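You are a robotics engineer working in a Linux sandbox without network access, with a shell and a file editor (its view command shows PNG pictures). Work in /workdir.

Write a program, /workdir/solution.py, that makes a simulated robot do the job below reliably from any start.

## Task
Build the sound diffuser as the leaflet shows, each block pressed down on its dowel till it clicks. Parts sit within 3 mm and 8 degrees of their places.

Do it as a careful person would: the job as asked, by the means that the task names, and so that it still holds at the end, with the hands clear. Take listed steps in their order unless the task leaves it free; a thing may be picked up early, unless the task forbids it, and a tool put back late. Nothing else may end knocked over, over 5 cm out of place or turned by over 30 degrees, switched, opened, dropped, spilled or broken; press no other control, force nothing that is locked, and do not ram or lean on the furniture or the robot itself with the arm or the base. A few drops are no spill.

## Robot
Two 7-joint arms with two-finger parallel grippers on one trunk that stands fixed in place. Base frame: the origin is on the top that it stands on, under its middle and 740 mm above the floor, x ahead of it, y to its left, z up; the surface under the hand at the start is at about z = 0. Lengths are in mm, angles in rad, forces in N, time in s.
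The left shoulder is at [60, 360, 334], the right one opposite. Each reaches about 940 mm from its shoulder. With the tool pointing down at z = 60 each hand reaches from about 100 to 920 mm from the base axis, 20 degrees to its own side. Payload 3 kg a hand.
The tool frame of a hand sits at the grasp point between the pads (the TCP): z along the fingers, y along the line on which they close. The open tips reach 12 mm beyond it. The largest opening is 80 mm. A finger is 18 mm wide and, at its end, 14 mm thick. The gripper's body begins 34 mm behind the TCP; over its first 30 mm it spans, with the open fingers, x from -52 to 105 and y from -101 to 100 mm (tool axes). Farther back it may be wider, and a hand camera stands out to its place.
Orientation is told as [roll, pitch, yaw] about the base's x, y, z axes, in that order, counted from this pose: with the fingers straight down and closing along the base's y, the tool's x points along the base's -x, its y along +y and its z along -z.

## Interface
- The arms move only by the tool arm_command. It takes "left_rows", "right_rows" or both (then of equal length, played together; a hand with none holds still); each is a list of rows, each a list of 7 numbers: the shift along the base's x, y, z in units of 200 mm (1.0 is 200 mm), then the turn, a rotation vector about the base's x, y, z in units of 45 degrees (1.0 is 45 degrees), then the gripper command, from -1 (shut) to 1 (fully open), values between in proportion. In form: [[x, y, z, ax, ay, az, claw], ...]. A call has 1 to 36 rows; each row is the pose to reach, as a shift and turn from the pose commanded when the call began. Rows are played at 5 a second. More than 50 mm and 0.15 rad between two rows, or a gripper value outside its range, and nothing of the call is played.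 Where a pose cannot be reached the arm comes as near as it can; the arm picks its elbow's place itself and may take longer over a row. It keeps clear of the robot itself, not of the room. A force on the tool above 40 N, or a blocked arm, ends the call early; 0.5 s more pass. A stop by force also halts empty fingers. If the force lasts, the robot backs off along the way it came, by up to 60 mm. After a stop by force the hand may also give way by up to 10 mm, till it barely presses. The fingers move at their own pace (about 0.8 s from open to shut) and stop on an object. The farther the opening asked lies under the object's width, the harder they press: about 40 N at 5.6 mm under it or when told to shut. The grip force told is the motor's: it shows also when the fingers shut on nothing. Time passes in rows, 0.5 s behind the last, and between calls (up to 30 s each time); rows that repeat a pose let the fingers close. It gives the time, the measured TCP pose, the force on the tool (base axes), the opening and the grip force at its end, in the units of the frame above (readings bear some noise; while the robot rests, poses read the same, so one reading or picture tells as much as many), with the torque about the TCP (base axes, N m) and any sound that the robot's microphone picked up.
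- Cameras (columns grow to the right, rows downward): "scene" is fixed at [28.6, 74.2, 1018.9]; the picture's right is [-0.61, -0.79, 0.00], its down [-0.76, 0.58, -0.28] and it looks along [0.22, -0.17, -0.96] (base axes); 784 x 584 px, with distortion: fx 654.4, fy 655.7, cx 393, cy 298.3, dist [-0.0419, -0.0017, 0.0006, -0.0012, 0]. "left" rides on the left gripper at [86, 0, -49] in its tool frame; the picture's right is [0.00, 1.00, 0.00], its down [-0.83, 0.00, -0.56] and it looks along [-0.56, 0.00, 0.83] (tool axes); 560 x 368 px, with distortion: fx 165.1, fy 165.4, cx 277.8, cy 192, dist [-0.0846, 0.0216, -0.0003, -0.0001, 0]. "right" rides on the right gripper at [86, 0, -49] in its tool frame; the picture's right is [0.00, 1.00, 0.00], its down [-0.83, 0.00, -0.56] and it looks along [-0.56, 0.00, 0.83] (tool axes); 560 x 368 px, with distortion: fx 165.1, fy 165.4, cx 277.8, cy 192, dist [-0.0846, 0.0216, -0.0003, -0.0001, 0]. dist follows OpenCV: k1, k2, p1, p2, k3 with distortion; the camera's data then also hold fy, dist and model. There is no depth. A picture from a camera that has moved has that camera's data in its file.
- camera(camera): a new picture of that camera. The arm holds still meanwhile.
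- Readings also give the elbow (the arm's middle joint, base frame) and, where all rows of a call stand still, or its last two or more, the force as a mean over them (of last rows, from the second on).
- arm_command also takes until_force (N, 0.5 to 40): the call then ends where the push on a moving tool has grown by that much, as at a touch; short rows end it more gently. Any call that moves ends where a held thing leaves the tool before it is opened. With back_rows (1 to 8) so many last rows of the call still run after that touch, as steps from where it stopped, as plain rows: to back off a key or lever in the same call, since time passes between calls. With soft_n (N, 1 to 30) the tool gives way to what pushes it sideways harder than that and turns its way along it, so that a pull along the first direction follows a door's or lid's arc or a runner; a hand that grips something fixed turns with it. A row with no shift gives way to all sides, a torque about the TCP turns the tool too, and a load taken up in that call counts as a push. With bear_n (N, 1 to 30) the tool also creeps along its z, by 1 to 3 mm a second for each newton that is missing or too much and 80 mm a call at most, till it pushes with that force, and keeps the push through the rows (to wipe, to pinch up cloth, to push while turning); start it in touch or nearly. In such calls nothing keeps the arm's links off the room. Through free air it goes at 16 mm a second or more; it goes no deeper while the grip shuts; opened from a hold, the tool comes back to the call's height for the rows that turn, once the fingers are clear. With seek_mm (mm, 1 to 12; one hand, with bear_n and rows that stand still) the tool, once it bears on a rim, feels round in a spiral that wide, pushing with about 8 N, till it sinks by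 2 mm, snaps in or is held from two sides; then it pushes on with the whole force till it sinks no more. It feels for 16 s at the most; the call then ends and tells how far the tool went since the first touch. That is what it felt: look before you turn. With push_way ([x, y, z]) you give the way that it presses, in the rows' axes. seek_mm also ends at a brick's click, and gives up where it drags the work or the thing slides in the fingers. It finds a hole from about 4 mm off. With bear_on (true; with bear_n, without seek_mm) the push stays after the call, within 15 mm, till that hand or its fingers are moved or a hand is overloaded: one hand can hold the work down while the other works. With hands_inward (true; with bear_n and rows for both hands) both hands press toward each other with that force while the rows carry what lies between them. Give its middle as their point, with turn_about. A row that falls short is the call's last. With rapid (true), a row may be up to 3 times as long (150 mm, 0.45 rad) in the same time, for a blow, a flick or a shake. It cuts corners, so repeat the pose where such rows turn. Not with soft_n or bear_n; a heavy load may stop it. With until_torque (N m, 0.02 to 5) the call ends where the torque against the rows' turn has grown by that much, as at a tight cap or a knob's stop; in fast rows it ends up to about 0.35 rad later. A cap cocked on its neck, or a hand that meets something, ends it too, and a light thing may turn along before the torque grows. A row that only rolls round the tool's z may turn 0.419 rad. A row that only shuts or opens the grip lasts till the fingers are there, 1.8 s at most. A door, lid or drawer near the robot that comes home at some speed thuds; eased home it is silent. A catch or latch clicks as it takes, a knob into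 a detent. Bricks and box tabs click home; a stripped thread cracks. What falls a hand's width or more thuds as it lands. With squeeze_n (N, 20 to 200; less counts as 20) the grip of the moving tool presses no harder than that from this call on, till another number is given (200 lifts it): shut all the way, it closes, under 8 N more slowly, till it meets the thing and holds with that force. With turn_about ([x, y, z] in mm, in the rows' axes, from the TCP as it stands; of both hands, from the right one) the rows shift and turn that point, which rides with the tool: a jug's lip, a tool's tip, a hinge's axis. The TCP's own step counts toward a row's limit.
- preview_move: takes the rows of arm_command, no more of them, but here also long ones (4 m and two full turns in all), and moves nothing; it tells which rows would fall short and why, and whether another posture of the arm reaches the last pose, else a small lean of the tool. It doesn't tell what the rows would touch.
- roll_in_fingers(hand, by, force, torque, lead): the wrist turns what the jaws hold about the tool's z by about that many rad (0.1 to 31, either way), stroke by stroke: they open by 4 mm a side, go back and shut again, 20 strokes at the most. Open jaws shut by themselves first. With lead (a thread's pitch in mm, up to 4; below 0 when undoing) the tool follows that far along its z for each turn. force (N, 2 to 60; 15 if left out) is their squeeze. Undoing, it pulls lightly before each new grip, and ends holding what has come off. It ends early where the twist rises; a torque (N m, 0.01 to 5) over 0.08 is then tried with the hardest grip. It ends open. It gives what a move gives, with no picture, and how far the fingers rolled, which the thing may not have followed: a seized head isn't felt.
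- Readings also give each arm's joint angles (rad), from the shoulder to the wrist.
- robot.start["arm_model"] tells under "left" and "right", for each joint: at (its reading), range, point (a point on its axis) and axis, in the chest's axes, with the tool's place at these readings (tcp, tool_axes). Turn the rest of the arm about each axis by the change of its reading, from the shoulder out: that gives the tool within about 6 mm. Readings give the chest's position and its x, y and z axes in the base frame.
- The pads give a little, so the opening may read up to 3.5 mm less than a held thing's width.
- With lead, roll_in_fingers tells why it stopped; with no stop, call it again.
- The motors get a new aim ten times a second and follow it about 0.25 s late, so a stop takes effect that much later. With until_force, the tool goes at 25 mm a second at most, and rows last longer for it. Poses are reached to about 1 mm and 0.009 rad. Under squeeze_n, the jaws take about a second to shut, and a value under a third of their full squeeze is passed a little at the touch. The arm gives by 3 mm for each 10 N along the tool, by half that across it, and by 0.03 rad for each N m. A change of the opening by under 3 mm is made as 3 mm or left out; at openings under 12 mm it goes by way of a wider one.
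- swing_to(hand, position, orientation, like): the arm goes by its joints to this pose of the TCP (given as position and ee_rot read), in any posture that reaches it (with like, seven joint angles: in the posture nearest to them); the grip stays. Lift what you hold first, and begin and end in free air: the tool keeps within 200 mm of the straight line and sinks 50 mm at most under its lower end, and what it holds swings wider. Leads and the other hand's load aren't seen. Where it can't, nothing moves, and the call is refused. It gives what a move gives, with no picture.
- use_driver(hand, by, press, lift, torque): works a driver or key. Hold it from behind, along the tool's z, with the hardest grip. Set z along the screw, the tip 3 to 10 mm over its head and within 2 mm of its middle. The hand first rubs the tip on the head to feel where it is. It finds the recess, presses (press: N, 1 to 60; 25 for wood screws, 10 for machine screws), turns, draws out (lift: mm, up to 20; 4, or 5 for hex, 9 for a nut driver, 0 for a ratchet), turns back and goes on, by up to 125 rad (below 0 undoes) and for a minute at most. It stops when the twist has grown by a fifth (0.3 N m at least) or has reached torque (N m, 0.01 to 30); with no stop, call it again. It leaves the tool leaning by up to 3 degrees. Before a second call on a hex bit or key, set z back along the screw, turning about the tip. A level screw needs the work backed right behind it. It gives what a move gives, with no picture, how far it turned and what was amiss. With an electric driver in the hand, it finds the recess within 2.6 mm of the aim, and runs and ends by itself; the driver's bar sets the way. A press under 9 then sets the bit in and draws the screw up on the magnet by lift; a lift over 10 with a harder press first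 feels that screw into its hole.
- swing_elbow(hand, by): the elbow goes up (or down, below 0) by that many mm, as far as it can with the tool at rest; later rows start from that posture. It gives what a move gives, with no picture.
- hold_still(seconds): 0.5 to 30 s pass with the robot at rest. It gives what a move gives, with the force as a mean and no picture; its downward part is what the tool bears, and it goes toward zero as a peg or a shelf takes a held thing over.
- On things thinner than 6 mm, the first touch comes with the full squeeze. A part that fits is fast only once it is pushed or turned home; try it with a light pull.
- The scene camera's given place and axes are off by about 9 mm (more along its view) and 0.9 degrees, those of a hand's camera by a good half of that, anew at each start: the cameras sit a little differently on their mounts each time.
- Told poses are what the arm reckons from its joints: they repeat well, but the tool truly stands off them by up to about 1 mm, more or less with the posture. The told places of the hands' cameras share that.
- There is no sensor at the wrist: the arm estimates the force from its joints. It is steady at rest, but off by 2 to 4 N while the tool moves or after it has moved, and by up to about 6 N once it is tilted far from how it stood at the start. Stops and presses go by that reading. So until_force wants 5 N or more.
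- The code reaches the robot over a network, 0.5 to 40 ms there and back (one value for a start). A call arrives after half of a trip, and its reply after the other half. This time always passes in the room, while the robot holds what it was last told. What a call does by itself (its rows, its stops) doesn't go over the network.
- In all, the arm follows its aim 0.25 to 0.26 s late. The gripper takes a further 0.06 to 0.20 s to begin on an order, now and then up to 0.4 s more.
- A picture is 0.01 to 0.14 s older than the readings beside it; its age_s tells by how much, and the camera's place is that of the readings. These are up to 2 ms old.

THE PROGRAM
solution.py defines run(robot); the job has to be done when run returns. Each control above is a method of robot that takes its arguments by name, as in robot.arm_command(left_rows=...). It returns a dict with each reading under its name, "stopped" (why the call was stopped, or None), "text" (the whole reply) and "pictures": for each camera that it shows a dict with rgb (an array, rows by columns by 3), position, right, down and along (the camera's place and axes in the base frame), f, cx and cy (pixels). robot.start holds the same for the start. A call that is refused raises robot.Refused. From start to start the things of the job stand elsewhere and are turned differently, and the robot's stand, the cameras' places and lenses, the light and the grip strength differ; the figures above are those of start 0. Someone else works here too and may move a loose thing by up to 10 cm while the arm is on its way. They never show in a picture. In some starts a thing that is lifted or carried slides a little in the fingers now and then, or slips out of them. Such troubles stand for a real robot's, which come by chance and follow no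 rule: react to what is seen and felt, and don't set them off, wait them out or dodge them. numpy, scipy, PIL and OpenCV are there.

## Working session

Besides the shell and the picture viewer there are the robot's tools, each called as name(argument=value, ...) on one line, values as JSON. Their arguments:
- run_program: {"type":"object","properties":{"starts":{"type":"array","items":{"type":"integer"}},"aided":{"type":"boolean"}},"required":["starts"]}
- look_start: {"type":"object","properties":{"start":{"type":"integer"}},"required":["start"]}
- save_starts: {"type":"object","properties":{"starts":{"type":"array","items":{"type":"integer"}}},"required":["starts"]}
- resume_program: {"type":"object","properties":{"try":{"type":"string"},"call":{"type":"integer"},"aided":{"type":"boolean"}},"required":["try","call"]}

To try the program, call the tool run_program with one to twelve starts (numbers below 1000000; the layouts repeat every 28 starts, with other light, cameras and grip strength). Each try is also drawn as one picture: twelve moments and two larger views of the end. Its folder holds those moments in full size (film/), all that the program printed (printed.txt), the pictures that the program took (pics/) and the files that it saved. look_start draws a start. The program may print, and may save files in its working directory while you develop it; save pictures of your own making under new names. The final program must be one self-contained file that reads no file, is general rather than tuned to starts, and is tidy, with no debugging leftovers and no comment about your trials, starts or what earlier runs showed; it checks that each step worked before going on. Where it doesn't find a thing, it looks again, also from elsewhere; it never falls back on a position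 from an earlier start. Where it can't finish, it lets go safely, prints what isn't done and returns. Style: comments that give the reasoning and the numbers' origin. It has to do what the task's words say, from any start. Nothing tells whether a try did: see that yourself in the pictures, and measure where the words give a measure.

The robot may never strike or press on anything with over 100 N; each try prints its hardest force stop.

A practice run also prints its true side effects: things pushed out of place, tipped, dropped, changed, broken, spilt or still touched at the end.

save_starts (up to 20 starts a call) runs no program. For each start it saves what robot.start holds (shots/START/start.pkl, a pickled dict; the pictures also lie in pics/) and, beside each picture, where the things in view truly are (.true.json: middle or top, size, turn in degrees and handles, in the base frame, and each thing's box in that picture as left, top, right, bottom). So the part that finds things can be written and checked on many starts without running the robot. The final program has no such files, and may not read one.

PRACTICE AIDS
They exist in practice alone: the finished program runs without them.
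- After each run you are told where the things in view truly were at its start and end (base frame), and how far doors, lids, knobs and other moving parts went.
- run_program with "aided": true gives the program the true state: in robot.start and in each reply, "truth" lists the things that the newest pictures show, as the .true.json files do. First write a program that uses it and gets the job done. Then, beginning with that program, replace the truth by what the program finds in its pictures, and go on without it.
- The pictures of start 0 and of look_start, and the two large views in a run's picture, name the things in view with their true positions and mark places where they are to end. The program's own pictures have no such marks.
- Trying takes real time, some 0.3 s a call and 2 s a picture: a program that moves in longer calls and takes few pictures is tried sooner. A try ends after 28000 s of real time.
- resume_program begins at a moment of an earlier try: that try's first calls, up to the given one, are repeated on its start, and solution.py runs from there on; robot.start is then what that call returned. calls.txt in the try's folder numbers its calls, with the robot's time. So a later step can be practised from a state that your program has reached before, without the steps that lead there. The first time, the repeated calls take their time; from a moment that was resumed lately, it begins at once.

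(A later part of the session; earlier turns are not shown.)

```bash
cd /workdir/src; cat b_vision.py
```

```text
# ---------------------------------------------------------------------------------------- pictures

def lookup(image, uv):
    """The image's values at any array of pixel places (OpenCV wants them in rows of limited length)."""
    flat = uv.reshape(-1, 2).astype(np.float32)
    rows = np.resize(flat, (len(flat) // 512 + 1, 512, 2))
    values = cv2.remap(image, rows, None, cv2.INTER_LINEAR, borderMode=cv2.BORDER_REPLICATE)
    return values.reshape((-1,) + image.shape[2:])[:len(flat)].reshape(uv.shape[:-1] + image.shape[2:])


@dataclass
class Calibration:
    """What a hand camera learns from the backboard: how it sits on its mount, and its colour cast."""
    mount: np.ndarray = field(default_factory=lambda: np.zeros(6))
    board_colour: np.ndarray = None


class View:
    """One picture of a hand camera."""

    def __init__(self, picture, calibration, hand):
        self.rgb = cv2.GaussianBlur(picture['rgb'].astype(np.float32), (0, 0), 0.6)
        self.told_eye = np.array(picture['position'], float)
        self.told_axes = np.array([picture['right'], picture['down'], picture['along']], float).T
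        self.focus = np.array([picture['f'], picture.get('fy', picture['f'])])
        self.middle = np.array([picture['cx'], picture['cy']])
        self.dist = np.array(picture.get('dist', [0] * 5), float)
        self.calibration, self.hand = calibration, hand
        # Edge strength with the edge's direction doubled, so that its sign doesn't matter. It counts
        # relative to the brightness and levels off at 8 % a pixel: edges in shadow weigh as much.
        gx, gy = (cv2.Sobel(self.rgb, -1, *order, scale=1 / 8) / (self.rgb.mean(2, keepdims=True) + 25)
                  for order in ((1, 0), (0, 1)))
        xx, yy, xy = (gx * gx).sum(2), (gy * gy).sum(2), (gx * gy).sum(2)
        self.edge_map = cv2.GaussianBlur(np.dstack([xx - yy, 2 * xy]) / (xx + yy + 0.08 ** 2)[..., None], (0, 0), 1.0)

    @property
    def eye(self):
        return self.told_eye + self.told_axes @ self.calibration.mount[:3]

    @property
    def axes(self):
        return self.told_axes @ cv2.Rodrigues(self.calibration.mount[3:])[0]

    def project(self, points):
        local = (points - self.eye) @ self.axes
        x, y = (np.clip(local[..., k] / np.maximum(local[..., 2], 1e-3), -9, 9) for k in (0, 1))
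        k1, k2, p1, p2, k3 = self.dist
        r2 = x * x + y * y
        gain = 1 + r2 * (k1 + r2 * (k2 + r2 * k3))
        bent = [x * gain + 2 * p1 * x * y + p2 * (r2 + 2 * x * x), y * gain + p1 * (r2 + 2 * y * y) + 2 * p2 * x * y]
        return np.stack(bent, -1) * self.focus + self.middle

    def rays(self, uv):
        xy = cv2.undistortPointsIter(((uv - self.middle) / self.focus)[:, None], np.eye(3), self.dist, None, None,
                                     (cv2.TERM_CRITERIA_COUNT, 30, 0))[:, 0]
        return unit(np.c_[xy, np.ones(len(xy))] @ self.axes.T)

    def sees(self, points, boxes=(), grow=-0.3):
        uv = self.project(points)
        seen = np.asarray(((uv > 3) & (uv < np.array(self.rgb.shape[1::-1]) - 4)).all(-1))
        inside, eye = points[seen], self.eye
        hidden = [box.hides(eye, inside, 2.0) for box in self.hand] + [box.hides(eye, inside, grow) for box in boxes]
        seen[seen.copy()] = ~np.any(hidden, 0)
        return seen

    def colour(self, points):
        return lookup(self.rgb, self.project(points))

    def steepness(self, points):
        """A weight for what the view tells about level faces: high where it looks straight down on them."""
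        return np.clip(unit(self.eye - points)[..., 2], 0, 1) ** 4

    def support(self, points, ways):
        """From -1 to 1: whether the picture has an edge at each point that runs the given way."""
        uv = self.project(points)
        u, v = np.moveaxis(unit(self.project(points + ways) - uv), -1, 0)
        edge = lookup(self.edge_map, uv)
        return edge[..., 0] * (v * v - u * u) - edge[..., 1] * 2 * u * v

    def trace(self, points, ways, reach):
        """The nearest clear edge within reach (pixels) across each expected one: normal, place, strength."""
        uv = self.project(points)
        along = unit(self.project(points + ways) - uv)
        across = along[:, ::-1] * [1, -1]
        steps = np.arange(-reach - 1, reach + 1.01, 0.5)
        line = uv[:, None] + across[:, None] * steps[:, None]
        profile = sum(lookup(self.rgb, line + k * along[:, None]) for k in (-1, 0, 1)) / 3
        slope = np.linalg.norm(profile[:, 2:] - profile[:, :-2], axis=-1)
        before, here, after = slope[:, :-2], slope[:, 1:-1], slope[:, 2:]
        contrast = here / (profile[:, 2:-2].mean(-1) + 25)
        strength = contrast ** 2 / (contrast ** 2 + 0.08 ** 2) * ((here >= before) & (here > after))
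        best = np.arange(len(uv)), (strength * np.exp(-(steps[2:-2] / reach) ** 2)).argmax(1)
        # A parabola through the three slopes gives the peak to a fraction of a pixel.
        peak = 0.5 * (after[best] - before[best]) / (2 * here[best] - before[best] - after[best] + 1e-6)
        return across, (uv * across).sum(1) + steps[2:-2][best[1]] + 0.5 * np.clip(peak, -0.5, 0.5), strength[best]


def fit(views, model, start, spread, reaches=(3, 2, 1.5)):
    """Fit a model's edges to the pictures; model(numbers) gives points, directions and what may hide them.

    The numbers are held to their start within the spread, so one that the pictures don't show stays put.
    Returns the numbers and the share of the visible edges that the pictures bear out.
    """
    start, spread = np.array(start, float), np.array(spread, float)
    x = np.zeros(len(start))
    for reach in reaches:
        points, ways, boxes = model(start + x * spread)
        shown = [view.sees(points, boxes) for view in views]
        traces = [view.trace(points[k], ways[k], reach) for view, k in zip(views, shown)]
        strength = np.concatenate([t[2] for t in traces])

        def misses(at):
            moved = model(start + at * spread)[0]
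            return np.concatenate([(v.project(moved[k]) * t[0]).sum(1) - t[1] for v, k, t in zip(views, shown, traces)])

        miss = misses(x)
        slopes = np.stack([(misses(x + nudge) - miss) / 1e-3 for nudge in 1e-3 * np.eye(len(x))], 1)
        step = np.zeros(len(x))
        for scale in reach * np.array([0.8, 0.5, 0.35, 0.25, 0.25]):    # stray edges count less and less
            weighted = slopes.T * strength / (1 + ((miss + slopes @ step) / scale) ** 2) ** 2
            step = np.linalg.solve(weighted @ slopes + np.eye(len(x)), -weighted @ miss - x)
        x += step
    agreement = strength * np.exp(-0.5 * (misses(x) / 0.6) ** 2)
    return start + x * spread, agreement.sum() / max(len(agreement), 20)


# ---------------------------------------------------------------------------------------- blocks

def likeness(view, points, kind):
    """From 0 to 1: whether the view shows that kind of wood at the points.

    Ratios between the channels, taken relative to the grey backboard, hardly change with light or shade.
    """
    tone = (view.colour(points) + 3) / view.calibration.board_colour
    red, yellow = np.log(tone[..., 0] / tone[..., 1]), np.log(tone[..., 1] / tone[..., 2])
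    if kind == 'pale':
        return ramp(red, 0.12, 0.18) * ramp(red, 0.44, 0.36) * ramp(yellow, 0.19, 0.26)
    if kind == 'honey':
        return ramp(red, 0.32, 0.4) * ramp(red, 0.9, 0.75) * ramp(yellow, 0.24, 0.34)
    if kind == 'red':
        return ramp(red, 0.32, 0.45) * ramp(yellow - 0.15 * red, 0.22, 0.12)
    light = tone[..., 1] - 0.25 * view.steepness(points)    # seen from straight above, the varnish mirrors the lamps
    return ramp(red, -0.05, 0.08) * ramp(red, 0.55, 0.35) * ramp(yellow, 0.4, 0.2) * ramp(light, 0.8, 0.6)


def wood(block, views, others):
    """The share of the block's uppermost face that shows its kind of wood."""
    lid = block.lid()
    skin = np.array(list(itertools.product(*[np.linspace(4 - h, h - 4, 5) if h else [0] for h in lid.half])))
    skin = lid.centre + skin @ lid.axes.T
    shades = np.concatenate([likeness(view, skin[view.sees(skin, others)], block.kind) for view in views])
    return shades.sum() / max(len(shades), 1)


def refine(block, views, others, spread, frame=np.eye(3), reaches=(3, 2, 1.5)):
    """The block fitted to the pictures; spread is how far it may shift along and turn about the frame's axes."""
    points, ways = Box([0, 0, 0], 2 * block.half, block.axes).edges()

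    def moved(numbers):
        return block.centre + frame @ numbers[:3], cv2.Rodrigues(frame @ numbers[3:])[0]

    def model(numbers):
        centre, spin = moved(numbers)
        return centre + points @ spin.T, ways @ spin.T, [Box(centre, 2 * block.half, spin @ block.axes), *others]

    numbers, agreement = fit(views, model, np.zeros(6), spread, reaches)
    centre, spin = moved(numbers)
    return Block(block.kind, centre, spin @ block.axes, agreement, block.sure)


def scan(block, views, others, shifts, spins):
    """The block moved by that one of the shifts and spins (rotation vectors) that suits the pictures best."""
    points, ways = block.edges(7)
    spins = Rotation.from_rotvec(spins).as_matrix()
    turned = spins.transpose(0, 2, 1)[:, None]
    total = np.zeros((len(spins), len(shifts)))
    for view in views:
        shown = view.sees(points, [block, *others])
        moved = block.centre + shifts[:, None] + (points[shown] - block.centre) @ turned
        total += view.support(moved, ways[shown] @ turned).sum(-1)
    spin, shift = np.unravel_index(total.argmax(), total.shape)
    return Block(block.kind, block.centre + shifts[shift], spins[spin] @ block.axes, sure=block.sure)


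def confirmed(block, views, others, lean=1e-3):
    """A resting block, fitted and scored by both its edges and its colour."""
    block = refine(block, views, others, (5, 5, 2, lean, lean, 0.15))
    block.score *= wood(block, views, others)
    return block


def showing(block, views, others):
    """Up to four views that show enough of the block's uppermost face, those from straight above first."""
    outline = block.lid().edges()[0]
    views = [view for view in views if view.sees(outline, others).mean() > 0.35]
    return sorted(views, key=lambda view: -view.steepness(block.centre))[:4]


def follow(block, view, others):
    """A resting block in a new picture: where it was, unless it fits clearly better nearby; None if it is gone."""
    if not showing(block, [view], others):
        return block
    shifts, spins = grid(-14, 15, -14, 15, 0, 2.0).reshape(-1, 3), np.outer(np.arange(-4, 5) * 0.08, [0, 0, 1])
    spread = (3, 3, 1.5, 1e-3, 1e-3, 0.1)
    stayed, moved = (refine(b, [view], others, spread) for b in (block, scan(block, [view], others, shifts, spins)))
    found = moved if moved.score > max(stayed.score + 0.1, 0.45) else stayed
    # In the hand's shadow the edges may be faint; then the colour has to tell.
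    return found if found.score > 0.35 or found.score > 0.2 and wood(found, [view], others) > 0.5 else None


def follow_held(block, view, pose):
    """A held block in a new picture: as it was, unless it fits clearly better slid down or swivelled on the pads."""
    axes = tool_axes(pose)
    closing, pads = axes[:, 1], pose[:3] + PADS * axes[:, 2]
    shifts = grid(-4.5, 5, -15, 5, 0, 1.5).reshape(-1, 3) @ [np.cross(closing, UP[:3]), UP[:3], closing]
    slides = []
    for spin in Rotation.from_rotvec(np.outer(np.arange(-3, 4) * 0.1, closing)).as_matrix():
        swivelled = block.carried(pads - spin @ pads, spin)
        guess = scan(swivelled, [view], [], shifts, np.outer([-0.033, 0, 0.033], closing))
        slides.append(refine(guess, [view], [], (2, 0.7, 2, 0.003, 0.04, 0.003), axes))
    stayed = refine(block, [view], [], (1.5, 0.7, 1.5, 0.003, 0.015, 0.003), axes)
    slid = max(slides, key=lambda slide: slide.score)
    return slid if slid.score > stayed.score + 0.08 else stayed


def candidates(views, kind, known):
    """Blocks of one kind, upright or lying, best first: patches of its colour at the height of its top."""
    found = []
    for tilt, tall in ((0, HEIGHT[kind]), (np.pi / 2, SIDE)):
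        plane = grid(*BENCH, tall + 2, 4.0)     # trays are 4 mm thick, so halfway between tray and bench
        weights = np.array([view.sees(plane) * view.steepness(plane) for view in views])
        votes = np.array([likeness(view, plane, kind) for view in views])
        # Only where the colour shows at all is it worth asking what the known blocks hide.
        likely = cv2.dilate(np.uint8((weights * votes).sum(0) > 0.2 * weights.sum(0) + 0.01), np.ones((7, 7))) > 0
        for view, weight in zip(views, weights):
            weight[likely] *= view.sees(plane[likely], known)
        vote = cv2.GaussianBlur(np.float32((weights * votes).sum(0) / (weights.sum(0) + 0.05)), (0, 0), 2.0)
        peaks = np.argwhere((vote == cv2.dilate(vote, np.ones((7, 7)))) & (vote > 0.4))
        shifts, yaws = grid(-12, 13, -12, 13, 0, 3.0).reshape(-1, 1, 3), np.arange(0, np.pi / 2 + tilt, 0.13)
        points, ways = Block(kind, [0, 0, -tall / 2], turn(0, 0, tilt)).lid().edges(7)
        turned = turn(yaws).transpose(0, 2, 1)[:, None]
        for i, j in sorted(peaks, key=lambda peak: -vote[tuple(peak)])[:30]:
            best = [views[k] for k in np.argsort(-weights[:, i, j])[:4] if weights[k, i, j] > 0.05]
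            if not best or any(box.distance(plane[i, j] - [0, 0, 10]) == 0 for box in known):
                continue
            support = sum(view.support(plane[i, j] + shifts + points @ turned, ways @ turned) for view in best).mean(-1)
            yaw, shift = np.unravel_index(support.argmax(), support.shape)
            if support.max() > 0.12 * len(best):
                centre = plane[i, j] + shifts[shift, 0] - [0, 0, tall / 2]
                found.append(confirmed(Block(kind, centre, turn(yaws[yaw], 0, tilt)), best, known))
    return sorted(found, key=lambda block: -block.score)


def closest(views, place, count):
    return sorted(views, key=lambda view: np.linalg.norm(view.eye - [*place[:2], 0]))[:count]


def tumbled(views, kind, known, near, reach):
    """The block that suits the pictures best within reach of a place, however it lies or leans.

    Thousands of guesses are rated by the colour that the views agree on inside them and by their edges. The
    better ones breed guesses nearby, round by round, and the last dozen are fitted.
    """
    step, count, rng = 5.0, 6000, np.random.default_rng(0)
    corner = near * [1, 1, 0] - [reach + 60, reach + 60, 10]
    space = corner + step * np.moveaxis(np.indices([int(2 * (reach + 60) / step)] * 2 + [48]), 0, -1)
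    views, known = closest(views, near, 6), [box for box in known if box.distance(near) < reach + 150]
    seen = np.array([view.sees(space, known) for view in views])
    vote = sum(shown * likeness(view, space, kind) for view, shown in zip(views, seen)) / (seen.sum(0) + 0.3)
    vote[np.any([space[..., 2] < 0] + [box.distance(space) == 0 for box in known], 0)] = -1
< truncated lines 271-326 >
...and view.sees(points, others).all():
            light = view.colour(points).sum(1) + 15
            contrast = 1 - light[:8].mean() / np.median(light[8:])
            pixels = facing * (view.focus[0] * 4 / distance) ** 2
            block.sure -= end * min(1, pixels / 5) * np.clip((contrast - 0.1) / 0.06, -1, 2)
    if block.sure < 0:
        block.axes, block.sure = block.axes * [1, -1, -1], -block.sure


def flat_spots(views, blocks, solids, corners):
    """Places to put a block down: no edge shows around them, and they lie amid things that stand on the bench."""
    plane = grid(*BENCH, 2, 4.0)
    weights = [view.sees(plane, solids, 4.0) * view.steepness(plane) for view in views]
    edges = sum(weight * np.linalg.norm(lookup(view.edge_map, view.project(plane)), axis=-1)
                for view, weight in zip(views, weights))
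    # Under a block it is flat, as the block stands there; and the edge of its shadow doesn't count.
    under = np.any([np.zeros(edges.shape)] + [block.distance(plane) < 13 for block in blocks if block.bottom < 7], 0)
    flat = under | (sum(weights) > 0.1) & (edges < 0.18 * sum(weights))
    flat &= ((plane[..., :2] > corners.min(0) - 35) & (plane[..., :2] < corners.max(0) + 35)).all(-1)
    room = 4 * cv2.distanceTransform(np.uint8(flat), cv2.DIST_L2, 5)
    return plane[::3, ::3][room[::3, ::3] > 31]     # half a block's diagonal is 27 mm


# ---------------------------------------------------------------------------------------- backboard

class Board:
    def __init__(self, place):
        self.place = np.array(place, float)     # x, y, yaw
        self.design = []                        # the kind of block for each cell, None where it stays empty
        self.seated = set()

    def carried(self, box, place=None):
        x, y, yaw = self.place if place is None else place
        return box.carried([x, y, 0], turn(yaw))

    def block(self, cell, place=None):
        kind = self.design[cell]
        return self.carried(Block(kind, CELLS[cell] + [0, 0, BOARD_TOP + HEIGHT[kind] / 2], np.eye(3)), place)

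    def blocks(self, place=None):
        return [self.block(cell, place) for cell in self.seated]

    def slab(self, top=BOARD_TOP):
        return self.carried(Box([0, 0, top / 2], [*BOARD_SIZE, top]))

    def dowels(self):
        """The bare dowels, as boxes so slim that a hand which keeps its margin from them just passes the real ones."""
        return [self.carried(Box(CELLS[cell] + [0, 0, 14], [4, 4, 28])) for kind in HEIGHT for cell in self.open_cells(kind)]

    def threaded(self, block):
        """The open cell on whose dowel the block sits, if there is one."""
        return next((cell for cell in self.open_cells(block.kind)
                     if block.axes[2, 2] > 0.99 and np.linalg.norm(block.centre - self.block(cell).centre) < 7), None)

    def open_cells(self, kind):
        return [cell for cell, wanted in enumerate(self.design) if wanted == kind and cell not in self.seated]

    def rims(self, cell):
        """For each height of the blocks beside the cell, tallest first: that height and the way away from them."""
        ways = {}
        for other in self.seated:
            away = turn(self.place[2]) @ (CELLS[cell] - CELLS[other]) / PITCH
            if np.linalg.norm(away) < 1.5:
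                height = HEIGHT[self.design[other]]
                ways[height] = ways.get(height, 0) + away[:2] * (np.linalg.norm(away) < 1.1)    # corners don't count
        return sorted(ways.items(), reverse=True)

    def model(self, others):
        """The board's edges for fit: its outline, the label, the dowels' tops and the seated blocks."""
        dowels = CELLS[[cell for cell in range(len(CELLS)) if not self.design or self.design[cell]]]
        edges = [Box([0, 0, BOARD_TOP], [*BOARD_SIZE, 0]).edges(7),
                 Box([-85.5, 0, BOARD_TOP + 0.3], [15.5, 102, 0]).edges(5),
                 *[(dowel + [0, 0, z] + radius * RING, np.roll(RING, -2, 0))
                   for dowel in dowels for radius, z in DOWEL_RIMS],
                 *[block.lid().edges(6) for block in self.blocks([0, 0, 0])]]
        points, ways = (np.vstack(part) for part in zip(*edges))

        def at(numbers):
            x, y, yaw, lift, roll, tilt = np.r_[numbers, 0, 0, 0][:6]
            axes = turn(yaw, roll, tilt)
            moved = (points - [0, 0, DOWEL_TOP]) @ axes.T + [x, y, DOWEL_TOP + lift]
            return moved, ways @ axes.T, [block.carried([0, 0, lift], np.eye(3)) for block in self.blocks(numbers[:3])] + others
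        return at

    def search(self, views, model, reach, count):
        """The board's place and its agreement, fitted from the best few guesses within reach of the last place."""
        points, ways, boxes = model(self.place)
        middle, shown = np.array([*self.place[:2], 0]), [np.flatnonzero(view.sees(points, boxes)) for view in views]
        shown = [k[::1 + len(k) * len(views) // 150] for k in shown]
        shifts = grid(-reach, reach + 1, -reach, reach + 1, 0, 2.5).reshape(-1, 3)
        spins = np.arange(-(reach // 5), reach // 5 + 1) * 0.025
        support = np.array([sum(view.support(middle + shifts[:, None] + (points[k] - middle) @ axes.T,
                                             ways[k] @ axes.T).sum(-1) for view, k in zip(views, shown))
                            for axes in turn(spins)])
        guesses, left = [self.place], support.max(0)
        for _ in range(count):
            best = left.argmax()
            guesses.append(self.place + [*shifts[best, :2], spins[support[:, best].argmax()]])
            left[np.linalg.norm(shifts - shifts[best], axis=1) < 6] = -np.inf
        # The board lies flat, but the arm's own errors make it seem to stand a little higher or to lean.
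        fits = [fit(views, model, [*guess, 0, 0, 0], (2, 2, 0.02, 0.7, 0.003, 0.003)) for guess in guesses]
        numbers, agreement = max(fits, key=lambda fitted: fitted[1])
        return numbers[:3], agreement

    def follow(self, views, others):
        """Measure the board's place anew: it is loose and slides when pushed. Returns whether it was seen."""
        model = self.model(others)
        place, agreement = self.search(views, model, 15, 2)
        if agreement < 0.5:     # a grid that is off by whole cells agrees nearly so well; it may have been moved
            far, far_agreement = self.search(views, model, 105, 12)
            if far_agreement > max(agreement + 0.08, 0.42):
                place, agreement = far, far_agreement
        if agreement > 0.3:
            self.place = place
        return agreement > 0.3


def find_dowels(view):
    """The board's place from one view, by the grid of warm dots on its grey face; also how many dots agree."""
    step, rim = 2.0, 52
    plane = grid(*BENCH, DOWEL_TOP - 2, step)
    colour = view.colour(plane) + 8
    warm = cv2.GaussianBlur(np.log(colour[..., 0] / colour[..., 2]), (0, 0), 1.0)
    around = cv2.dilate(warm, cv2.circle(np.zeros((15, 15), np.uint8), (7, 7), 7, 1))
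    dots = np.float32(ramp(warm - around, 0, 0.12) * view.sees(plane))
    dots = np.pad(cv2.GaussianBlur(cv2.dilate(dots, np.ones((3, 3))), (0, 0), 1.0), rim)
    best = (0, None)
    for yaw in np.radians(np.arange(-90, 90, 2)):
        offsets = np.round((CELLS @ turn(yaw).T)[:, :2] / step).astype(int) + rim
        count = sum(dots[i:i + plane.shape[0], j:j + plane.shape[1]] for i, j in offsets)
        if count.max() > best[0]:
            best = count.max(), np.r_[plane[np.unravel_index(count.argmax(), count.shape)][:2], yaw]
    return best


def calibrate(views, place):
    """Fit the camera's mount and the board's place together, from views that see the board from all sides."""
    calibration = views[0].calibration
    calibration.mount = np.zeros(6)
    # First guess: a camera that sits off its told place sees the board off by as much, whichever way it faces.
    grids = [find_dowels(view) for view in views]
    enough = max(10, 0.85 * max(count for count, _ in grids))   # a part of the grid fits at several places
    sightings = [(view, found) for view, (count, found) in zip(views, grids)
                 if count > enough and np.linalg.norm(found[:2] - place[:2]) < 30]
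    if len(sightings) < 3:
        return None
    slopes = np.vstack([np.c_[np.eye(2), -view.told_axes[:2]] for view, _ in sightings])
    seen = np.concatenate([found[:2] for _, found in sightings])
    x, y, *shift = np.linalg.solve(slopes.T @ slopes + np.diag([0, 0, 0.02, 0.02, 0.02]), slopes.T @ seen)
    outline = Board(place).model([])

    def model(numbers):
        calibration.mount = numbers[3:]
        return outline(numbers[:3])

    def best(guesses, reaches):
        spread = [5, 5, 0.03, 7, 7, 7, 0.01, 0.01, 0.01]
        return max((fit(views, model, guess, spread, reaches) for guess in guesses), key=lambda fitted: fitted[1])

    numbers = np.r_[x, y, place[2], shift, 0, 0, 0]
    for _ in range(3):
        # The dowels look the same from both ends; the label and the rim beside it tell the ends apart.
        other_end = numbers + np.r_[2 * CELLS.mean(0)[0] * turn(numbers[2])[:2, 0], np.pi, np.zeros(6)]
        numbers, _ = best([numbers, other_end], (4, 3, 2, 1.5))
        # A camera that is turned looks much like one that is shifted, and a fit can stick between the two. So it
        # starts again from several turns, each with the shift that makes up for it at a distance of 270 mm.
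        turns = grid(-0.01, 0.011, -0.01, 0.011, 0, 0.01).reshape(-1, 3) - numbers[6:]
        numbers, agreement = best([numbers + np.r_[0, 0, 0, np.cross([0, 0, 270], by), by]
                                   for by in [np.zeros(3), *turns]], (2, 2, 1.5, 1.5))
    numbers[2] = wrap(numbers[2])
    calibration.mount = numbers[3:]
    bare = (CELLS[[0, 1, 2, 3, 5, 6, 7, 8, 10, 11, 12, 13]] + [-PITCH / 2, -PITCH / 2, BOARD_TOP]) @ turn(numbers[2]).T
    calibration.board_colour = np.median(views[0].colour(bare + [*numbers[:2], 0]), 0)
    return numbers[:3] if agreement > 0.33 else None


# ---------------------------------------------------------------------------------------- leaflet

# The printed plan's colours relative to the paper: log(red / green), log(green / blue), log(green).
INKS = {'pale': (0.14, 0.33, -0.5), 'honey': (0.48, 0.61, -0.9), 'red': (0.75, 0.01, -1.5),
        'dark': (0.06, 0.01, -1.5), None: (-0.1, -0.04, -0.9)}


def triangulate(views):
    """Points in space from the features that two views share; most of them are the leaflet's print."""
    sift, marks, points = cv2.SIFT_create(contrastThreshold=0.02), [], [np.zeros((0, 3))]
    for view in views:
        keys, looks = sift.detectAndCompute(np.uint8(255 * np.sqrt(view.rgb.mean(2) / 255)), None)
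        if len(keys) > 1:
            marks.append((view.eye, view.rays(np.array([key.pt for key in keys])), looks))
    for (eye, rays, looks), (eye2, rays2, looks2) in itertools.combinations(marks, 2):
        matches = [a for a, b in cv2.BFMatcher().knnMatch(looks, looks2, k=2) if a.distance < 0.8 * b.distance]
        a, b = rays[[m.queryIdx for m in matches]], rays2[[m.trainIdx for m in matches]]
        normal = np.cross(a, b)
        size = np.linalg.norm(normal, axis=1) + 1e-9
        length = (np.cross(eye2 - eye, b) * normal).sum(1) / size ** 2
        meet = (np.abs(normal @ (eye2 - eye)) / size < 2) & (size > 0.15) & (length > 0)
        points.append(eye + a[meet] * length[meet, None])
    return np.vstack(points)


def find_sheet(views):
    """The steep plane with the most features on it: a point at its foot, and its axes (right, up, front)."""
    points = triangulate(views)
    points = points[(points[:, 2] > 20) & (points[:, 2] < 400) & (points[:, 0] > 200) & (points[:, 0] < 900)]
    if len(points) < 30:
        return None
    trios = points[np.random.default_rng(0).integers(len(points), size=(800, 3))]
    normals = unit(np.cross(trios[:, 1] - trios[:, 0], trios[:, 2] - trios[:, 0]))
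    near = (np.abs(((points - trios[:, :1]) * normals[:, None]).sum(-1)) < 3) & (np.abs(normals[:, :1]) > 0.5)
    on = points[near[near.sum(1).argmax()]]
    if len(on) < 25:
        return None
    front = np.linalg.svd(on - on.mean(0), full_matrices=False)[2][2]
    front *= -np.sign(front[0])
    right = unit(np.cross([0, 0, 1], front))
    up = np.cross(front, right)
    return on.mean(0) - up * on.mean(0)[2] / up[2], np.array([right, up, front]).T


def read_leaflet(views):
    """The plan in the leaflet's panel "from above" as a list of kinds, and the sheet as a box; or None."""
    sheet = find_sheet(views)
    if sheet is None:
        return None
    foot, axes = sheet
    flat = grid(-300, 0, -420, 420, 0, 1.0)     # an A3 sheet, wherever on it the features were
    points = foot + flat[..., 1:2] * axes[:, 0] - flat[..., :1] * axes[:, 1]
    # Each view counts by the square of the pixels that it has for a square millimetre of the sheet.
    weights = [view.sees(points) * ((view.eye - foot) @ axes[:, 2] / np.linalg.norm(points - view.eye, axis=-1) ** 3) ** 2
               for view in views]
    image = sum(w[..., None] * view.colour(points) for view, w in zip(views, weights)) / (sum(weights)[..., None] + 1e-20)
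    image = np.float32(np.log(image + 3))
    mean = cv2.blur(image, (13, 13))
    rough = np.sqrt(np.maximum(cv2.blur(image * image, (13, 13)) - mean * mean, 0).sum(2))
    neighbours = [(a, b) for a, b in itertools.combinations(range(len(CELLS)), 2)
                  if np.linalg.norm(CELLS[a] - CELLS[b]) < PITCH + 1]
    best = (0,)
    for pitch in np.arange(18, 24, 0.5):    # the panel is where even squares differ from their neighbours
        height, width = image.shape[0] - int(3 * pitch) - 1, image.shape[1] - int(4 * pitch) - 1
        cuts = [np.s_[round(row * pitch):, round(column * pitch):] for row in range(4) for column in range(5)]
        inks, roughs = ([layer[cut][:height:2, :width:2] for cut in cuts] for layer in (mean, rough))
        score = np.mean([np.minimum(np.linalg.norm(inks[a] - inks[b], axis=2), 0.5) / (roughs[a] + roughs[b] + 0.1)
                         for a, b in neighbours], 0)
        i, j = np.unravel_index(score.argmax(), score.shape)
        if score[i, j] > best[0]:
            best = score[i, j], 2 * i, 2 * j, pitch, np.array([ink[i, j] for ink in inks])
    _, i, j, pitch, colours = best
    colours -= np.percentile(mean[max(i - 40, 0):i + 100, max(j - 40, 0):j + 120], 90, axis=(0, 1))
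    tones = np.c_[colours[:, 0] - colours[:, 1], colours[:, 1] - colours[:, 2], colours[:, 1]]
    misses = np.linalg.norm((tones[:, None] - np.array(list(INKS.values()))) * [1, 1, 0.15], axis=-1)
    if misses.min(1).max() > 0.2:
        return None
    # The panel's middle is printed 125 mm right of the sheet's middle.
    centre = foot + (j + 2 * pitch - 420 - 125) * axes[:, 0] + 150 * axes[:, 1] - 10 * axes[:, 2]
    return [list(INKS)[k] for k in misses.argmin(1)], Box(centre, [440, 310, 30], axes)
```

```bash
cd /workdir/src; cat debug.py; cd ../dev; cat lp.py st.py mc.py; ls ../runs | tail -20; ls ../runs/020_start8
```

```text
# ======== development logging
import pickle as _pk, time as _tm, copy as _cp, sys as _sys, traceback as _tb
np.set_printoptions(precision=2, suppress=True, linewidth=200)
_LOG, _PICS, _B = open('trace.txt', 'w'), [], [None]
def _p(*a): print(*a, file=_LOG, flush=True)
def _wrap(cls, name, after):
    f = getattr(cls, name)
    def g(self, *a, **k):
        t = _tm.process_time(); r = f(self, *a, **k); after(self, r, _tm.process_time() - t, *a, **k); return r
    setattr(cls, name, g)
def _play(s, r, t, poses, **k):
    extra = [l for l in s.reply['text'].split('\n') if l.startswith('heard') or 'reach' in l or 'went since' in l]
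    _p('   %6.1f %s' % (s.reply['time'], s.name[0]), len(poses), poses[-1], k or '', 'err', (s.measured() - poses[-1])[:4] * [1, 1, 1, 57.3], 'F', s.read('contact_force'), 'w', s.read('gripper_width'), (s.reply['stopped'] or '')[11:90].replace('the force on the tool changed by as much as was asked; the c', 'F').replace(' hand', ''), extra or '')
_wrap(Arm, 'play', _play)
_wrap(Arm, 'swing', lambda s, r, t, a: _p('   swing', s.name, a, s.read('joint angles'), s.reply['stopped']))
def _look(s):
    r = s.robot.camera(camera=s.name); picture = r['pictures'][s.name]; pose = s.measured(); b = _B[0]
    _PICS.append(dict(pic=picture, pose=pose, width=float(s.read('gripper_width')), arm=s.name, cal=s.calibration, truth=r.get('truth'), by=_sys._getframe(1).f_code.co_name, up=_sys._getframe(2).f_code.co_name,
                      board=_cp.deepcopy(b.bench.board), blocks=_cp.deepcopy(b.bench.blocks), hold=_cp.deepcopy(b.hold), leaflet=b.bench.leaflet, spots=b.bench.spots, time=s.reply['time']))
    _p('   pic', len(_PICS) - 1, _PICS[-1]['by'])
    v = View(picture, s.calibration, [part.carried(pose[:3], tool_axes(pose)) for part in gripper(s.read('gripper_width'))]); v.index = len(_PICS) - 1
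    return v
Arm.look = _look
def _can(s, waypoints):
    t = s.robot.preview_move(**s.rows(spaced([s.pose, *waypoints], 200, 0.8)[:36]))['text']
    if not t.startswith('every'): _p('   PREVIEW', s.name, np.array(waypoints).round(2).tolist(), s.read('joint angles'), t[25:200])
    return t.startswith('every row is in reach')
Arm.can_follow = _can
_lg = Builder.let_go
def _let(s, opening):
    if s.arm.clicked and opening < 45:
        b = s.held_block(); v = s.arm.look(); ax = tool_axes(s.arm.measured()); bd = _cp.deepcopy(s.bench.board)
        f = _refine(b, [v], [], (1, 0.7, 1, 0.003, 0.008, 0.003), ax); _bf(bd, [v], s.bench.blocks + [f]); c = _M[0].cell
        flat = turn(s.arm.pose[3]) @ DOWN
        _p('  BIAS', s.arm.name, b.kind, 'tilt %.2f' % s.arm.pose[5], 'kin', (b.centre - bd.block(c).centre) @ flat, 'pic', (f.centre - bd.block(c).centre) @ flat, '%.2f' % f.score)
    return _lg(s, opening)
Builder.let_go = _let; _bf = Board.follow; _M = [None]
_follow = follow
def follow(block, view, others):
    r = _follow(block, view, others)
    if r is None: _p('  follow GONE', block.kind, block.centre)
    else: _p('  follow', r.kind, r.centre, 'd', r.centre - block.centre, 'score %.2f sure %.1f' % (r.score, r.sure), 'hidden' * (r is block))
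    return r
_held = Block.held_at
def _hold(s, r, t): _p('  hold', s.hold.centre, 'pitch %.2f' % np.degrees(wrap(np.arctan2(*s.hold.axes[[0, 2], int(np.abs(s.hold.axes[1]).argmin())]), np.pi / 2)), 'score %.2f' % s.hold.score)
_last = [0]; _refine = refine
def refine(*a, **k):
    r = _refine(*a, **k); _last[0] = r.score; return r
_wrap(Builder, 'check_hold', _hold)
_wrap(Board, 'search', lambda s, r, t, v, m, reach, n: _p('  search', reach, r[0] * [1, 1, 57.3], '%.2f %.1fs' % (r[1], t)))
_wrap(Board, 'follow', lambda s, r, t, *a: _p('  board', s.place * [1, 1, 57.3], r, '%.1fs' % t))
_wrap(Builder, 'is_seated', lambda s, r, t, c, v: _p('  seated', c, r, '%.2f' % _last[0]))
_wrap(Builder, 'take_stock', lambda s, r, t, v: _p('  lost', [(b.kind, b.centre.round()) for b in s.bench.lost]))
def _truth(b):
    T = [t for p in _PICS[-4:] for t in p['truth'] or [] if t['name'].startswith(b.kind) and 'block' in t['name']]
    if not T: return ''
    c = [np.r_[t['centre'][:2], np.mean(t['foot_top_z'])] for t in T]; k = np.linalg.norm(np.array(c) - b.centre, axis=1).argmin()
    return 'TRUE d %s tilt %s' % (c[k] - b.centre, T[k]['tilt'])
_tumbled = tumbled
def tumbled(views, kind, known, near, reach):
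    t = _tm.process_time(); b = _tumbled(views, kind, known, near, reach)
    _p('  tumbled', kind, 'pics', len(_PICS), 'n', len(views), near, reach, '->', b.centre, 'tilt %.0f lean %.0f score %.2f' % (np.degrees(np.arccos(min(1, abs(b.axes[2, 2])))), np.degrees(np.arccos(min(1, np.abs(b.axes[2]).max()))), b.score), '%.0fs' % (_tm.process_time() - t), _truth(b))
    _CALLS.append(dict(views=[v.index for v in views], kind=kind, known=_cp.deepcopy(known), near=near, reach=reach, found=_cp.deepcopy(b), pics=len(_PICS)))
    return b
_CALLS = []
_carry = Builder.carry; _rng = [None]; DROP = 0.0
def _drop(s, move):
    if _rng[0] is None: _rng[0] = np.random.default_rng(int(abs(s.robot.start['pictures']['scene']['position'][0]) * 1000))
    rng, arm = _rng[0], s.arm
    if _sys._getframe(1).f_code.co_name == 'advance' and rng.random() < DROP and len(_DROPS) < 10:
        poses = spaced([arm.pose, *[w for w in move.way_on for _ in range(2)], move.pose + UP * 16], 40, 0.13)
        mode = rng.random(); n = len(spaced([arm.pose, *[w for w in move.way_on for _ in range(2)]], 40, 0.13))
        k = min(n, rng.integers(3, 10)) if mode < 0.5 else rng.integers(3, n + 1) if mode < 0.8 else rng.integers(n, len(poses) + 1)
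        poses = poses[:k + 1][:36]; rows = arm.rows(poses); key = next(iter(rows))
        if k >= n: rows[key] += [rows[key][-1][:] for _ in range(min(3, 36 - len(poses)))]
        for row in rows[key][-2:]: row[6] = (move.grip.width + 8) / 40 - 1
        arm.reply = s.robot.arm_command(**rows); arm.pose = arm.measured(); arm.set_opening(move.grip.width + 8)
        _p('DROP', move.grip.block.kind, 'row', k, n, 'at', s.held_block().centre); _DROPS.append(1)
        arm.move(arm.pose + UP * 25); s.bench.lost.append(s.held_block()); s.grip = s.hold = None
        raise Trouble('test drop')
    return _carry(s, move)
_DROPS = []; Builder.carry = _drop
_wrap(Builder, 'survey', lambda s, r, t, v: _p('STOCK', [s.bench.lacks(k) for k in HEIGHT], len(v), '%.0fs' % t, ' '.join('%s(%d,%d,%d)%s%.2f/%.1f' % (b.kind[0], *b.centre, '' if b.axes[2, 2] > .9 else 'L' if b.axes[2, 2] > -.9 else 'U', b.score, b.sure) for b in s.bench.blocks)))
_pick = Builder.pick; _T = [0]
def _pk2(s, m):
    _M[0] = m; g = m.grip; _p('MOVE', g.arm.name, g.block.kind, g.block.centre, g.pose, g.opening, '->', m.cell, m.pose, 'cost %.1f' % g.cost, 'cpu %.0f' % _tm.process_time()); return _pick(s, m)
Builder.pick = _pk2
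_init = Builder.__init__
def _i(s, r): _B[0] = s; _init(s, r)
Builder.__init__ = _i
_ti = Trouble.__init__
def _t(s, *a): _p('TROUBLE', *a); _ti(s, *a)
Trouble.__init__ = _t
_run = run
def run(robot):
    try: _run(robot)
    finally: _pk.dump(_flat(_PICS), open('pics.pkl', 'wb')); _pk.dump(_flat(_CALLS), open('calls.pkl', 'wb'))
def _flat(o):
    if isinstance(o, (Box, Board, Calibration)): return {'__': type(o).__name__, **_flat(vars(o))}
    if isinstance(o, dict): return {k: _flat(v) for k, v in o.items()}
    if isinstance(o, list): return [_flat(v) for v in o]
    return o
import pickle,sys,numpy as np,cv2
sys.path.insert(0,'/workdir/tmp')
from main import *
from sheet import sheet
np.set_printoptions(precision=2,suppress=True,linewidth=200)
def un(o):
    if isinstance(o,dict) and '__' in o:
        x=object.__new__(globals()[o['__']]); x.__dict__.update({k:un(v) for k,v in o.items() if k!='__'}); return x
    if isinstance(o,dict): return {k:un(v) for k,v in o.items()}
    if isinstance(o,list): return [un(v) for v in o]
    return o
def load(run): return un(pickle.load(open(f'/workdir/runs/{run}/pics.pkl','rb')))
def view(p): return View(p['pic'],p['cal'],[part.carried(p['pose'][:3],tool_axes(p['pose'])) for part in gripper(p['width'])])
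def draw(p,boxes=(),scale=2,gamma=.6,board=False,crop=None):
    v=view(p); im=cv2.resize(p['pic']['rgb'][...,::-1],None,fx=scale,fy=scale,interpolation=cv2.INTER_CUBIC); im=np.ascontiguousarray((255*(im/255.)**gamma).astype(np.uint8))
    def dots(P,c):
        for u,w in (v.project(P)+.5)*scale-.5: cv2.circle(im,(int(round(u)),int(round(w))),0,c,1)
    for b in boxes:
        P,W=b.edges(2); dots(P[v.sees(P,[b])],(0,255,0))
    if board:
        P,W,bx=p['board'].model([])(p['board'].place); dots(P[v.sees(P,bx+list(boxes))],(255,0,255))
    if crop: im=im[crop[1]*scale:crop[3]*scale,crop[0]*scale:crop[2]*scale].copy()
    return im
def held(p): return p['hold'].carried(p['pose'][:3],tool_axes(p['pose']))
_un=un
def un(o):
    x=_un(o)
    if isinstance(x,Block): x.half=np.array([SIDE,SIDE,HEIGHT[x.kind]])/2
    return x
import sys,re,numpy as np
def nums(s): return [float(x) for x in re.findall(r'-?\d+\.?\d*',s)]
for r in sys.argv[1:]:
    print('==',r)
    T=open(f'/workdir/runs/{r}/trace.txt').read().split('MOVE ')[1:]
    for m in T:
        L=m.split('\n'); h=L[0]
        cell=re.search(r'-> (\w+)',h).group(1); br=re.findall(r'\[([^\]]*)\]',h)
        g=nums(br[1]); b=nums(br[0])
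        pushes=[]
        for l in L:
            k=re.search(r"'until_force': (\d+)",l)
            if k and int(k.group(1))>10: pushes.append(k.group(1)+('*' if 'snap' in l else ''))
            if 'seek_mm' in l: pushes.append('S'+('*' if 'snap' in l else ''))
        boards=[nums(l)[:3] for l in L if l.startswith('  board')]
        holds=[nums(l) for l in L if l.startswith('  hold')]
        bias=[re.findall(r'\[([^\]]*)\]',l)[0] for l in L if 'BIAS' in l]
        tr=[l[8:48] for l in L if l.startswith('TROUBLE')]
        d=np.array(boards[-1])-boards[0] if boards else None
        print(h.split()[0][0],h.split()[1].ljust(5),'(%4d,%4d)'%tuple(b[:2]),'t%3d'%round(g[5]*57.3),cell.rjust(4),' '.join('%.0f,%.0f/%.0f:%.2f'%(x[0],x[2],x[3],x[4]) for x in holds[:3]),'|',' '.join(pushes),'| board',np.round(d,1) if d is not None and cell!='None' else '',' '.join(bias[0].split()) if bias else '',tr or '')
from o1 import *
import copy
def builder(state):
    B=Builder(Fake); b=B.bench; b.board,b.leaflet,b.blocks,b.spots=copy.deepcopy(state[:4])
    for a in B.arms: a.can_follow=lambda w:True; a.facing=0
    def use(arm,work=None):
        if arm is not B.arm: B.arms[0].facing=B.arms[1].facing=0; arm.facing=None; B.arm=arm; arm.pose=np.array([420,arm.side*560,400,arm.side*.5,0,0])
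    B.use=use; B.look_for_hole=lambda b:0; B.txt=[]
    def carry(m):
        g=m.grip; b.blocks.remove(g.block); d='%s%s(%d,%d)%d'%(g.arm.name[0].upper(),g.block.kind[0],*g.block.centre[:2],round(np.degrees(g.pose[5])))
        if m.cell is None:
            n=g.hold.carried(m.pose[:3],tool_axes(m.pose)); b.blocks.append(n); B.txt.append(d+'>(%d,%d%s)%d%s'%(*n.centre[:2],'^'*int(n.bottom>20),round(np.degrees(m.pose[5])),'' if g.upright else 'L'))
            b.shunned+=[g.block]*(not g.upright)
            if g.block is B.track: B.track=n
        else:
            b.board.seated.add(m.cell); B.txt.append(d)
            if g.block is B.track: B.track=None
        g.arm.pose=m.way_on[-1]
    B.pick=lambda m:0; B.carry=carry; B.track=None
    def shove(m):
        n=m.block.carried(m.shift,np.eye(3)); b.blocks=b.others(m.block)+[n]; B.txt.append('DRAG%s'%m.shift[:2].round())
        if m.block is B.track: B.track=n
    B.shove=shove
    return B
def kind_of(B): return next((k for k in HEIGHT if B.bench.board.open_cells(k)),None)
def states(s):
    f=f'../data/states{s}.pkl'
    if os.path.exists(f): return pickle.load(open(f,'rb'))
    B=builder(pickle.load(open(f'../data/bench/{s}.pkl','rb'))); b=B.bench; out=[]
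    while kind_of(B) and len(out)<30:
        out.append(copy.deepcopy((b.board,b.leaflet,b.blocks,b.spots)))
        try: B.advance(kind_of(B))
        except Trouble: print('STUCK'); break
    print(s,len(out),*[t for t in B.txt if '>' in t],flush=True); pickle.dump(out,open(f,'wb')); return out
def case(s,seed):
    S=states(s); rng=np.random.default_rng([s,seed]); B=builder(S[rng.integers(len(S))]); b=B.bench; kind=kind_of(B)
    blk=rng.choice([x for x in b.blocks if x.kind==kind]); b.blocks.remove(blk)
    while True:
        tilt=rng.choice([0,np.pi/2,np.pi],p=[.45,.3,.25] if kind=='pale' else [.15,.75,.1])
        xy=blk.centre[:2]+(b.board.place[:2]-blk.centre[:2])*rng.uniform(0,1)+rng.normal(0,45,2)
        n=Block(kind,[*xy,0],turn(rng.uniform(0,6.3),0,tilt),sure=2); n.centre[2]=2-n.bottom
        under=[o for o in b.board.blocks()+[b.board.slab(34)] if o.gap(Box(n.centre,n.half*2+400*(np.abs(n.axes[2])>.9),n.axes))<0]
        if under:
            top=max(o.top for o in under)
            if not any(o.top>top-1 and o.distance(np.r_[xy,top-1])<3 for o in under): continue
            n.centre[2]+=top-2+.2
        if all(o.gap(n)>0 for o in b.solids()+STAND) and all(np.linalg.norm(xy-a.shoulder[:2])>135 for a in B.arms): break
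    b.blocks.append(n); B.track=n
    return B,n
if __name__=='__main__':
  for s in map(int,sys.argv[2:]):
    for seed in range(*map(int,sys.argv[1].split(':'))):
        B,n=case(s,seed); t=time.time(); res='ok'; k=len(B.bench.board.seated)
        while B.track is not None:
            if len(B.txt)>10: res='LOOP'; break
            try: B.advance(kind_of(B))
            except Trouble: res='STUCK' ; break
        print(s,seed,res,n.kind,n.centre.round(),'ULD'[int(round(1-n.axes[2,2]))],k,'%ds'%(time.time()-t),*B.txt,flush=True)
018_start2
018_start5
019_start0
019_start1
019_start11
019_start13
019_start19
019_start21
019_start22
019_start25
019_start3
019_start4
019_start6
019_start7
020_start10
020_start22
020_start25
020_start6
020_start8
020_start9
calls.pkl
calls.txt
film
film.png
pics
pics.pkl
printed.txt
solution.py
trace.txt
```

```bash
cd /workdir/runs; tail -40 020_start8/trace.txt | cut -c1-260; echo; tail -30 020_start10/trace.txt | cut -c1-260
```

```text
   swing left [-1.66  0.4   0.09  1.45  0.    1.3   0.  ] [-1.62  0.4   0.04  1.45  0.02  1.3  -0.01] None
   swing right [-0.51 -0.46  0.    2.36  0.    1.24 -0.01] [-0.52 -0.46  0.02  2.36  0.01  1.24 -0.01] None
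MOVE right pale [81.78 88.25 12.34] [83.98 97.74 24.64  4.5  -0.02 -0.26] 54.0 -> 17 [203.2  -52.14  44.8    3.14   0.    -0.26] cost 9.6 cpu 168
    646.0 r 36 [289.31  13.51 181.75   3.86  -0.01  -0.23]  err [-0.71 -0.21  0.25  0.17] F [ 1.5 -1.3  2. ] w 54.0  
    648.7 r 11 [ 83.98  97.74 149.74   4.5   -0.02  -0.26]  err [-0.88 -1.24  0.66 -0.34] F [ 1.5 -1.   1.7] w 54.0  
   pic 87 pick
  follow pale [82.36 88.73 12.49] d [0.58 0.48 0.15] score 0.82 sure 3.7 
    649.6 r 1 [ 85.04  98.12 149.74   4.49  -0.02  -0.26]  err [ 0.16 -1.12  0.76 -0.3 ] F [ 1.2 -0.6  1.2] w 54.0  
    654.1 r 20 [85.04 98.12 49.84  4.49 -0.02 -0.26] {'until_force': 10} err [-0.54 -0.92  0.66 -0.18] F [ 0.9 -0.9  1.2] w 54.0  
   pic 88 pick
  follow pale [82.66 88.5  13.19] d [ 0.3  -0.23  0.7 ] score 0.75 sure 3.7 
    654.8 r 1 [85.25 97.91 49.84  4.5  -0.02 -0.26]  err [-0.75 -0.71  0.66 -0.19] F [ 0.7 -1.1  1.8] w 54.0  
    656.4 r 5 [84.87 97.99 25.49  4.5  -0.02 -0.26] {'until_force': 10} err [-0.07 -0.79  0.21 -0.19] F [ 1.8 -0.7  1.3] w 54.0  
   pic 89 pick
  follow pale [83.02 88.61 13.39] d [0.36 0.12 0.2 ] score 0.47 sure 3.7 
    657.6 r 1 [84.87 97.99 25.49  4.5  -0.02 -0.26]  err [-0.07 -0.79  0.31 -0.19] F [ 2.  -0.8  1.5] w 37.5  
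    660.4 r 1 [134.8   56.2  160.7    4.13  -0.02  -0.26]  err [-0.3  0.2 -0.1  0.2] F [ 1.4 -0.1  0.9] w 46.5  
DROP pale row 7 20 at [129.57  49.22 148.15]
    661.1 r 1 [134.8   56.2  185.7    4.13  -0.02  -0.26]  err [-0.6 -0.4 -0.3  0.2] F [ 1.6 -1.1  0.5] w 46.5  
TROUBLE test drop
    661.8 r 1 [134.8   56.2  205.     4.13  -0.02  -0.26]  err [-0.7  0.   0.5  0.2] F [ 1.8 -0.4  0.3] w 46.5  
    669.9 r 35 [ 397.23 -330.    309.25    0.      0.      0.44]  err [ 0.07 -0.6   0.15  0.01] F [ 1.6 -0.9  1.4] w 80.1  
   pic 90 look_from_any
    672.8 r 11 [347.23   0.   339.25   0.     0.     0.44]  err [-0.93  0.2  -0.05  0.12] F [ 1.7 -1.8  1.6] w 80.1  
   pic 91 look_from_any
    675.6 r 11 [322.03 185.47 304.54   1.05   0.     0.35]  err [-0.33  0.43 -0.94 -0.11] F [ 1.7 -0.8  0.9] w 80.1  
   pic 92 look_from_any
    677.8 r 7 [170.   136.18 276.81   1.57   0.     0.17]  err [-0.8  -0.28 -0.11  0.03] F [ 0.5 -0.7  1.5] w 80.1  
   pic 93 look_from_any
  search 15 [244.93 -51.76   0.2 ] 0.58 0.2s
  board [244.93 -51.76   0.2 ] True 0.2s
  lost [('pale', array([129.,  49., 173.]))]
  tumbled pale pics 94 n 4 [129.29  48.64 172.93] 130 -> [106.7   67.95  12.82] tilt 0 lean 0 score 0.81 7s TRUE d [ 0.3   1.05 -0.32] tilt 0
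    688.3 r 7 [203.7  142.42 183.82   2.09   0.     0.  ]  err [-0.3  -0.02 -0.32  0.38] F [ 1.1 -1.3  1.7] w 80.1  
   pic 94 look_from_any
    694.1 r 9 [-71.56 150.93 221.85   2.62   0.     0.44]  err [-0.64 -0.83 -0.25 -0.07] F [ 1.1 -0.6  0.4] w 80.1  
   pic 95 look_from_any
    699.3 r 31 [ 420.  -560.   400.    -0.5    0.     0. ]  err [-441.7   638.5     0.5   160.52] F [ 0.8 -0.2  0.9] w 80.1  ["right hand out of reach, approached as far as the arm can: row 9 (row 9: the arm would meet the robot's body; short by 16.0 mm and 0.
    701.2 r 7 [-53.01 124.1  400.     2.5    0.     0.42]  err [ 0.01  0.4  -0.3  -0.1 ] F [ 0.9 -1.3  0.2] w 80.1  
TROUBLE the right hand stopped on its way (out of reach)

  lost [('pale', array([493., 158., 174.]))]
  tumbled pale pics 71 n 4 [493.46 158.27 174.49] 130 -> [464.1  184.27  15.02] tilt 0 lean 0 score 0.76 6s TRUE d [ 0.9  -1.27 -2.52] tilt 180
    485.8 l 14 [529.62 141.27 186.02  -2.62   0.     0.  ]  err [ 1.08  0.43  0.88 -0.46] F [-1.1 -1.5  0.9] w 79.6  
   pic 71 look_from_any
    489.6 l 15 [507.1  249.79 186.02  -1.05   0.     0.  ]  err [-0.1  -0.19  0.18 -0.39] F [-0.6 -2.   2.1] w 79.6  
   pic 72 look_from_any
    492.2 l 8 [324.1  127.34 154.06  -1.57   0.     0.44]  err [-0.3  -0.24  0.64 -0.06] F [-0.1  0.5  1.4] w 79.6  
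   pic 73 look_from_any
    494.6 l 8 [464.1  -12.66 224.06  -1.57   0.     0.44]  err [0.1  0.16 0.34 0.04] F [0.2 0.9 0.5] w 79.6  
   pic 74 look_from_any
  tumbled pale pics 75 n 8 [464.1  184.27  15.02] 45 -> [464.48 182.77  13.25] tilt 0 lean 0 score 0.71 6s TRUE d [ 0.52  0.23 -0.75] tilt 180
STOCK [0, 0, 0, 0] 8 16s d(360,-325,52)0.73/3.3 d(360,195,53)0.68/2.6 d(360,270,52)0.65/2.9 d(360,120,52)0.64/5.4 d(360,-400,52)0.60/1.7 r(285,-325,40)0.85/3.5 r(285,119,40)0.77/8.3 r(360,-250,41)0.76/5.2 r(285,-400,40)0.59/1.4 h(285,195,28)0.80/5.3 h(284,270,
MOVE left pale [464.48 182.77  13.25] [474.15 196.16  25.17  -2.2    0.    -0.53] 54.0 -> None [524.   292.01  35.45   1.57   0.     1.05] cost 11.1 cpu 144
    511.4 l 11 [474.15 196.16 150.15  -2.2    0.    -0.53]  err [ 0.45  0.14  0.35 -0.31] F [ 0.9 -0.4  0.8] w 53.6  
   pic 75 pick
  follow pale [464.45 182.78  12.53] d [-0.04  0.01 -0.72] score 0.74 sure 9.6 
    512.3 l 1 [473.98 196.27 150.15  -2.2    0.    -0.53]  err [ 0.72  0.03  0.65 -0.45] F [ 0.6 -0.1  0.6] w 53.6  
    516.9 l 20 [473.98 196.27  50.31  -2.2    0.    -0.53] {'until_force': 10} err [ 0.32 -0.07  0.39 -0.45] F [0.5 1.2 2. ] w 53.6  
   pic 76 pick
  follow pale [463.88 182.82  13.33] d [-0.57  0.03  0.8 ] score 0.78 sure 9.6 
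    517.8 l 1 [473.46 196.26  50.31  -2.2    0.    -0.53]  err [-0.16 -0.06  0.49 -0.23] F [0.3 0.6 1.5] w 53.6  
    519.5 l 6 [473.56 196.2   25.26  -2.2    0.    -0.53] {'until_force': 10} err [ 0.24  0.2   0.44 -0.23] F [ 0.3 -0.5  2.2] w 53.6  
   pic 77 pick
  follow pale [463.48 181.79  13.3 ] d [-0.4  -1.02 -0.03] score 0.84 sure 9.6 
    521.1 l 1 [473.56 196.2   25.26  -2.2    0.    -0.53]  err [ 0.34  0.1   0.34 -0.23] F [ 0.5 -0.8  2.4] w 37.6  
    529.6 l 1 [373.4  289.2  171.3   -4.83  -0.01   1.  ]  err [ 0.1  -0.5  -0.3  -0.21] F [ 1.4 -0.6  2.3] w 45.6  
DROP pale row 43 43 at [372.33 277.3  152.59]
    530.4 l 1 [373.4  289.2  196.3   -4.83  -0.01   1.  ]  err [-0.5  -0.4  -0.6  -0.21] F [ 0.3 -0.6  0.4] w 45.6  
TROUBLE test drop
    531.1 l 1 [373.4  289.2  205.    -4.83  -0.01   1.  ]  err [-0.2  -0.5  -0.2  -0.27] F [ 1.3 -0.5 -0.4] w 45.6  
```

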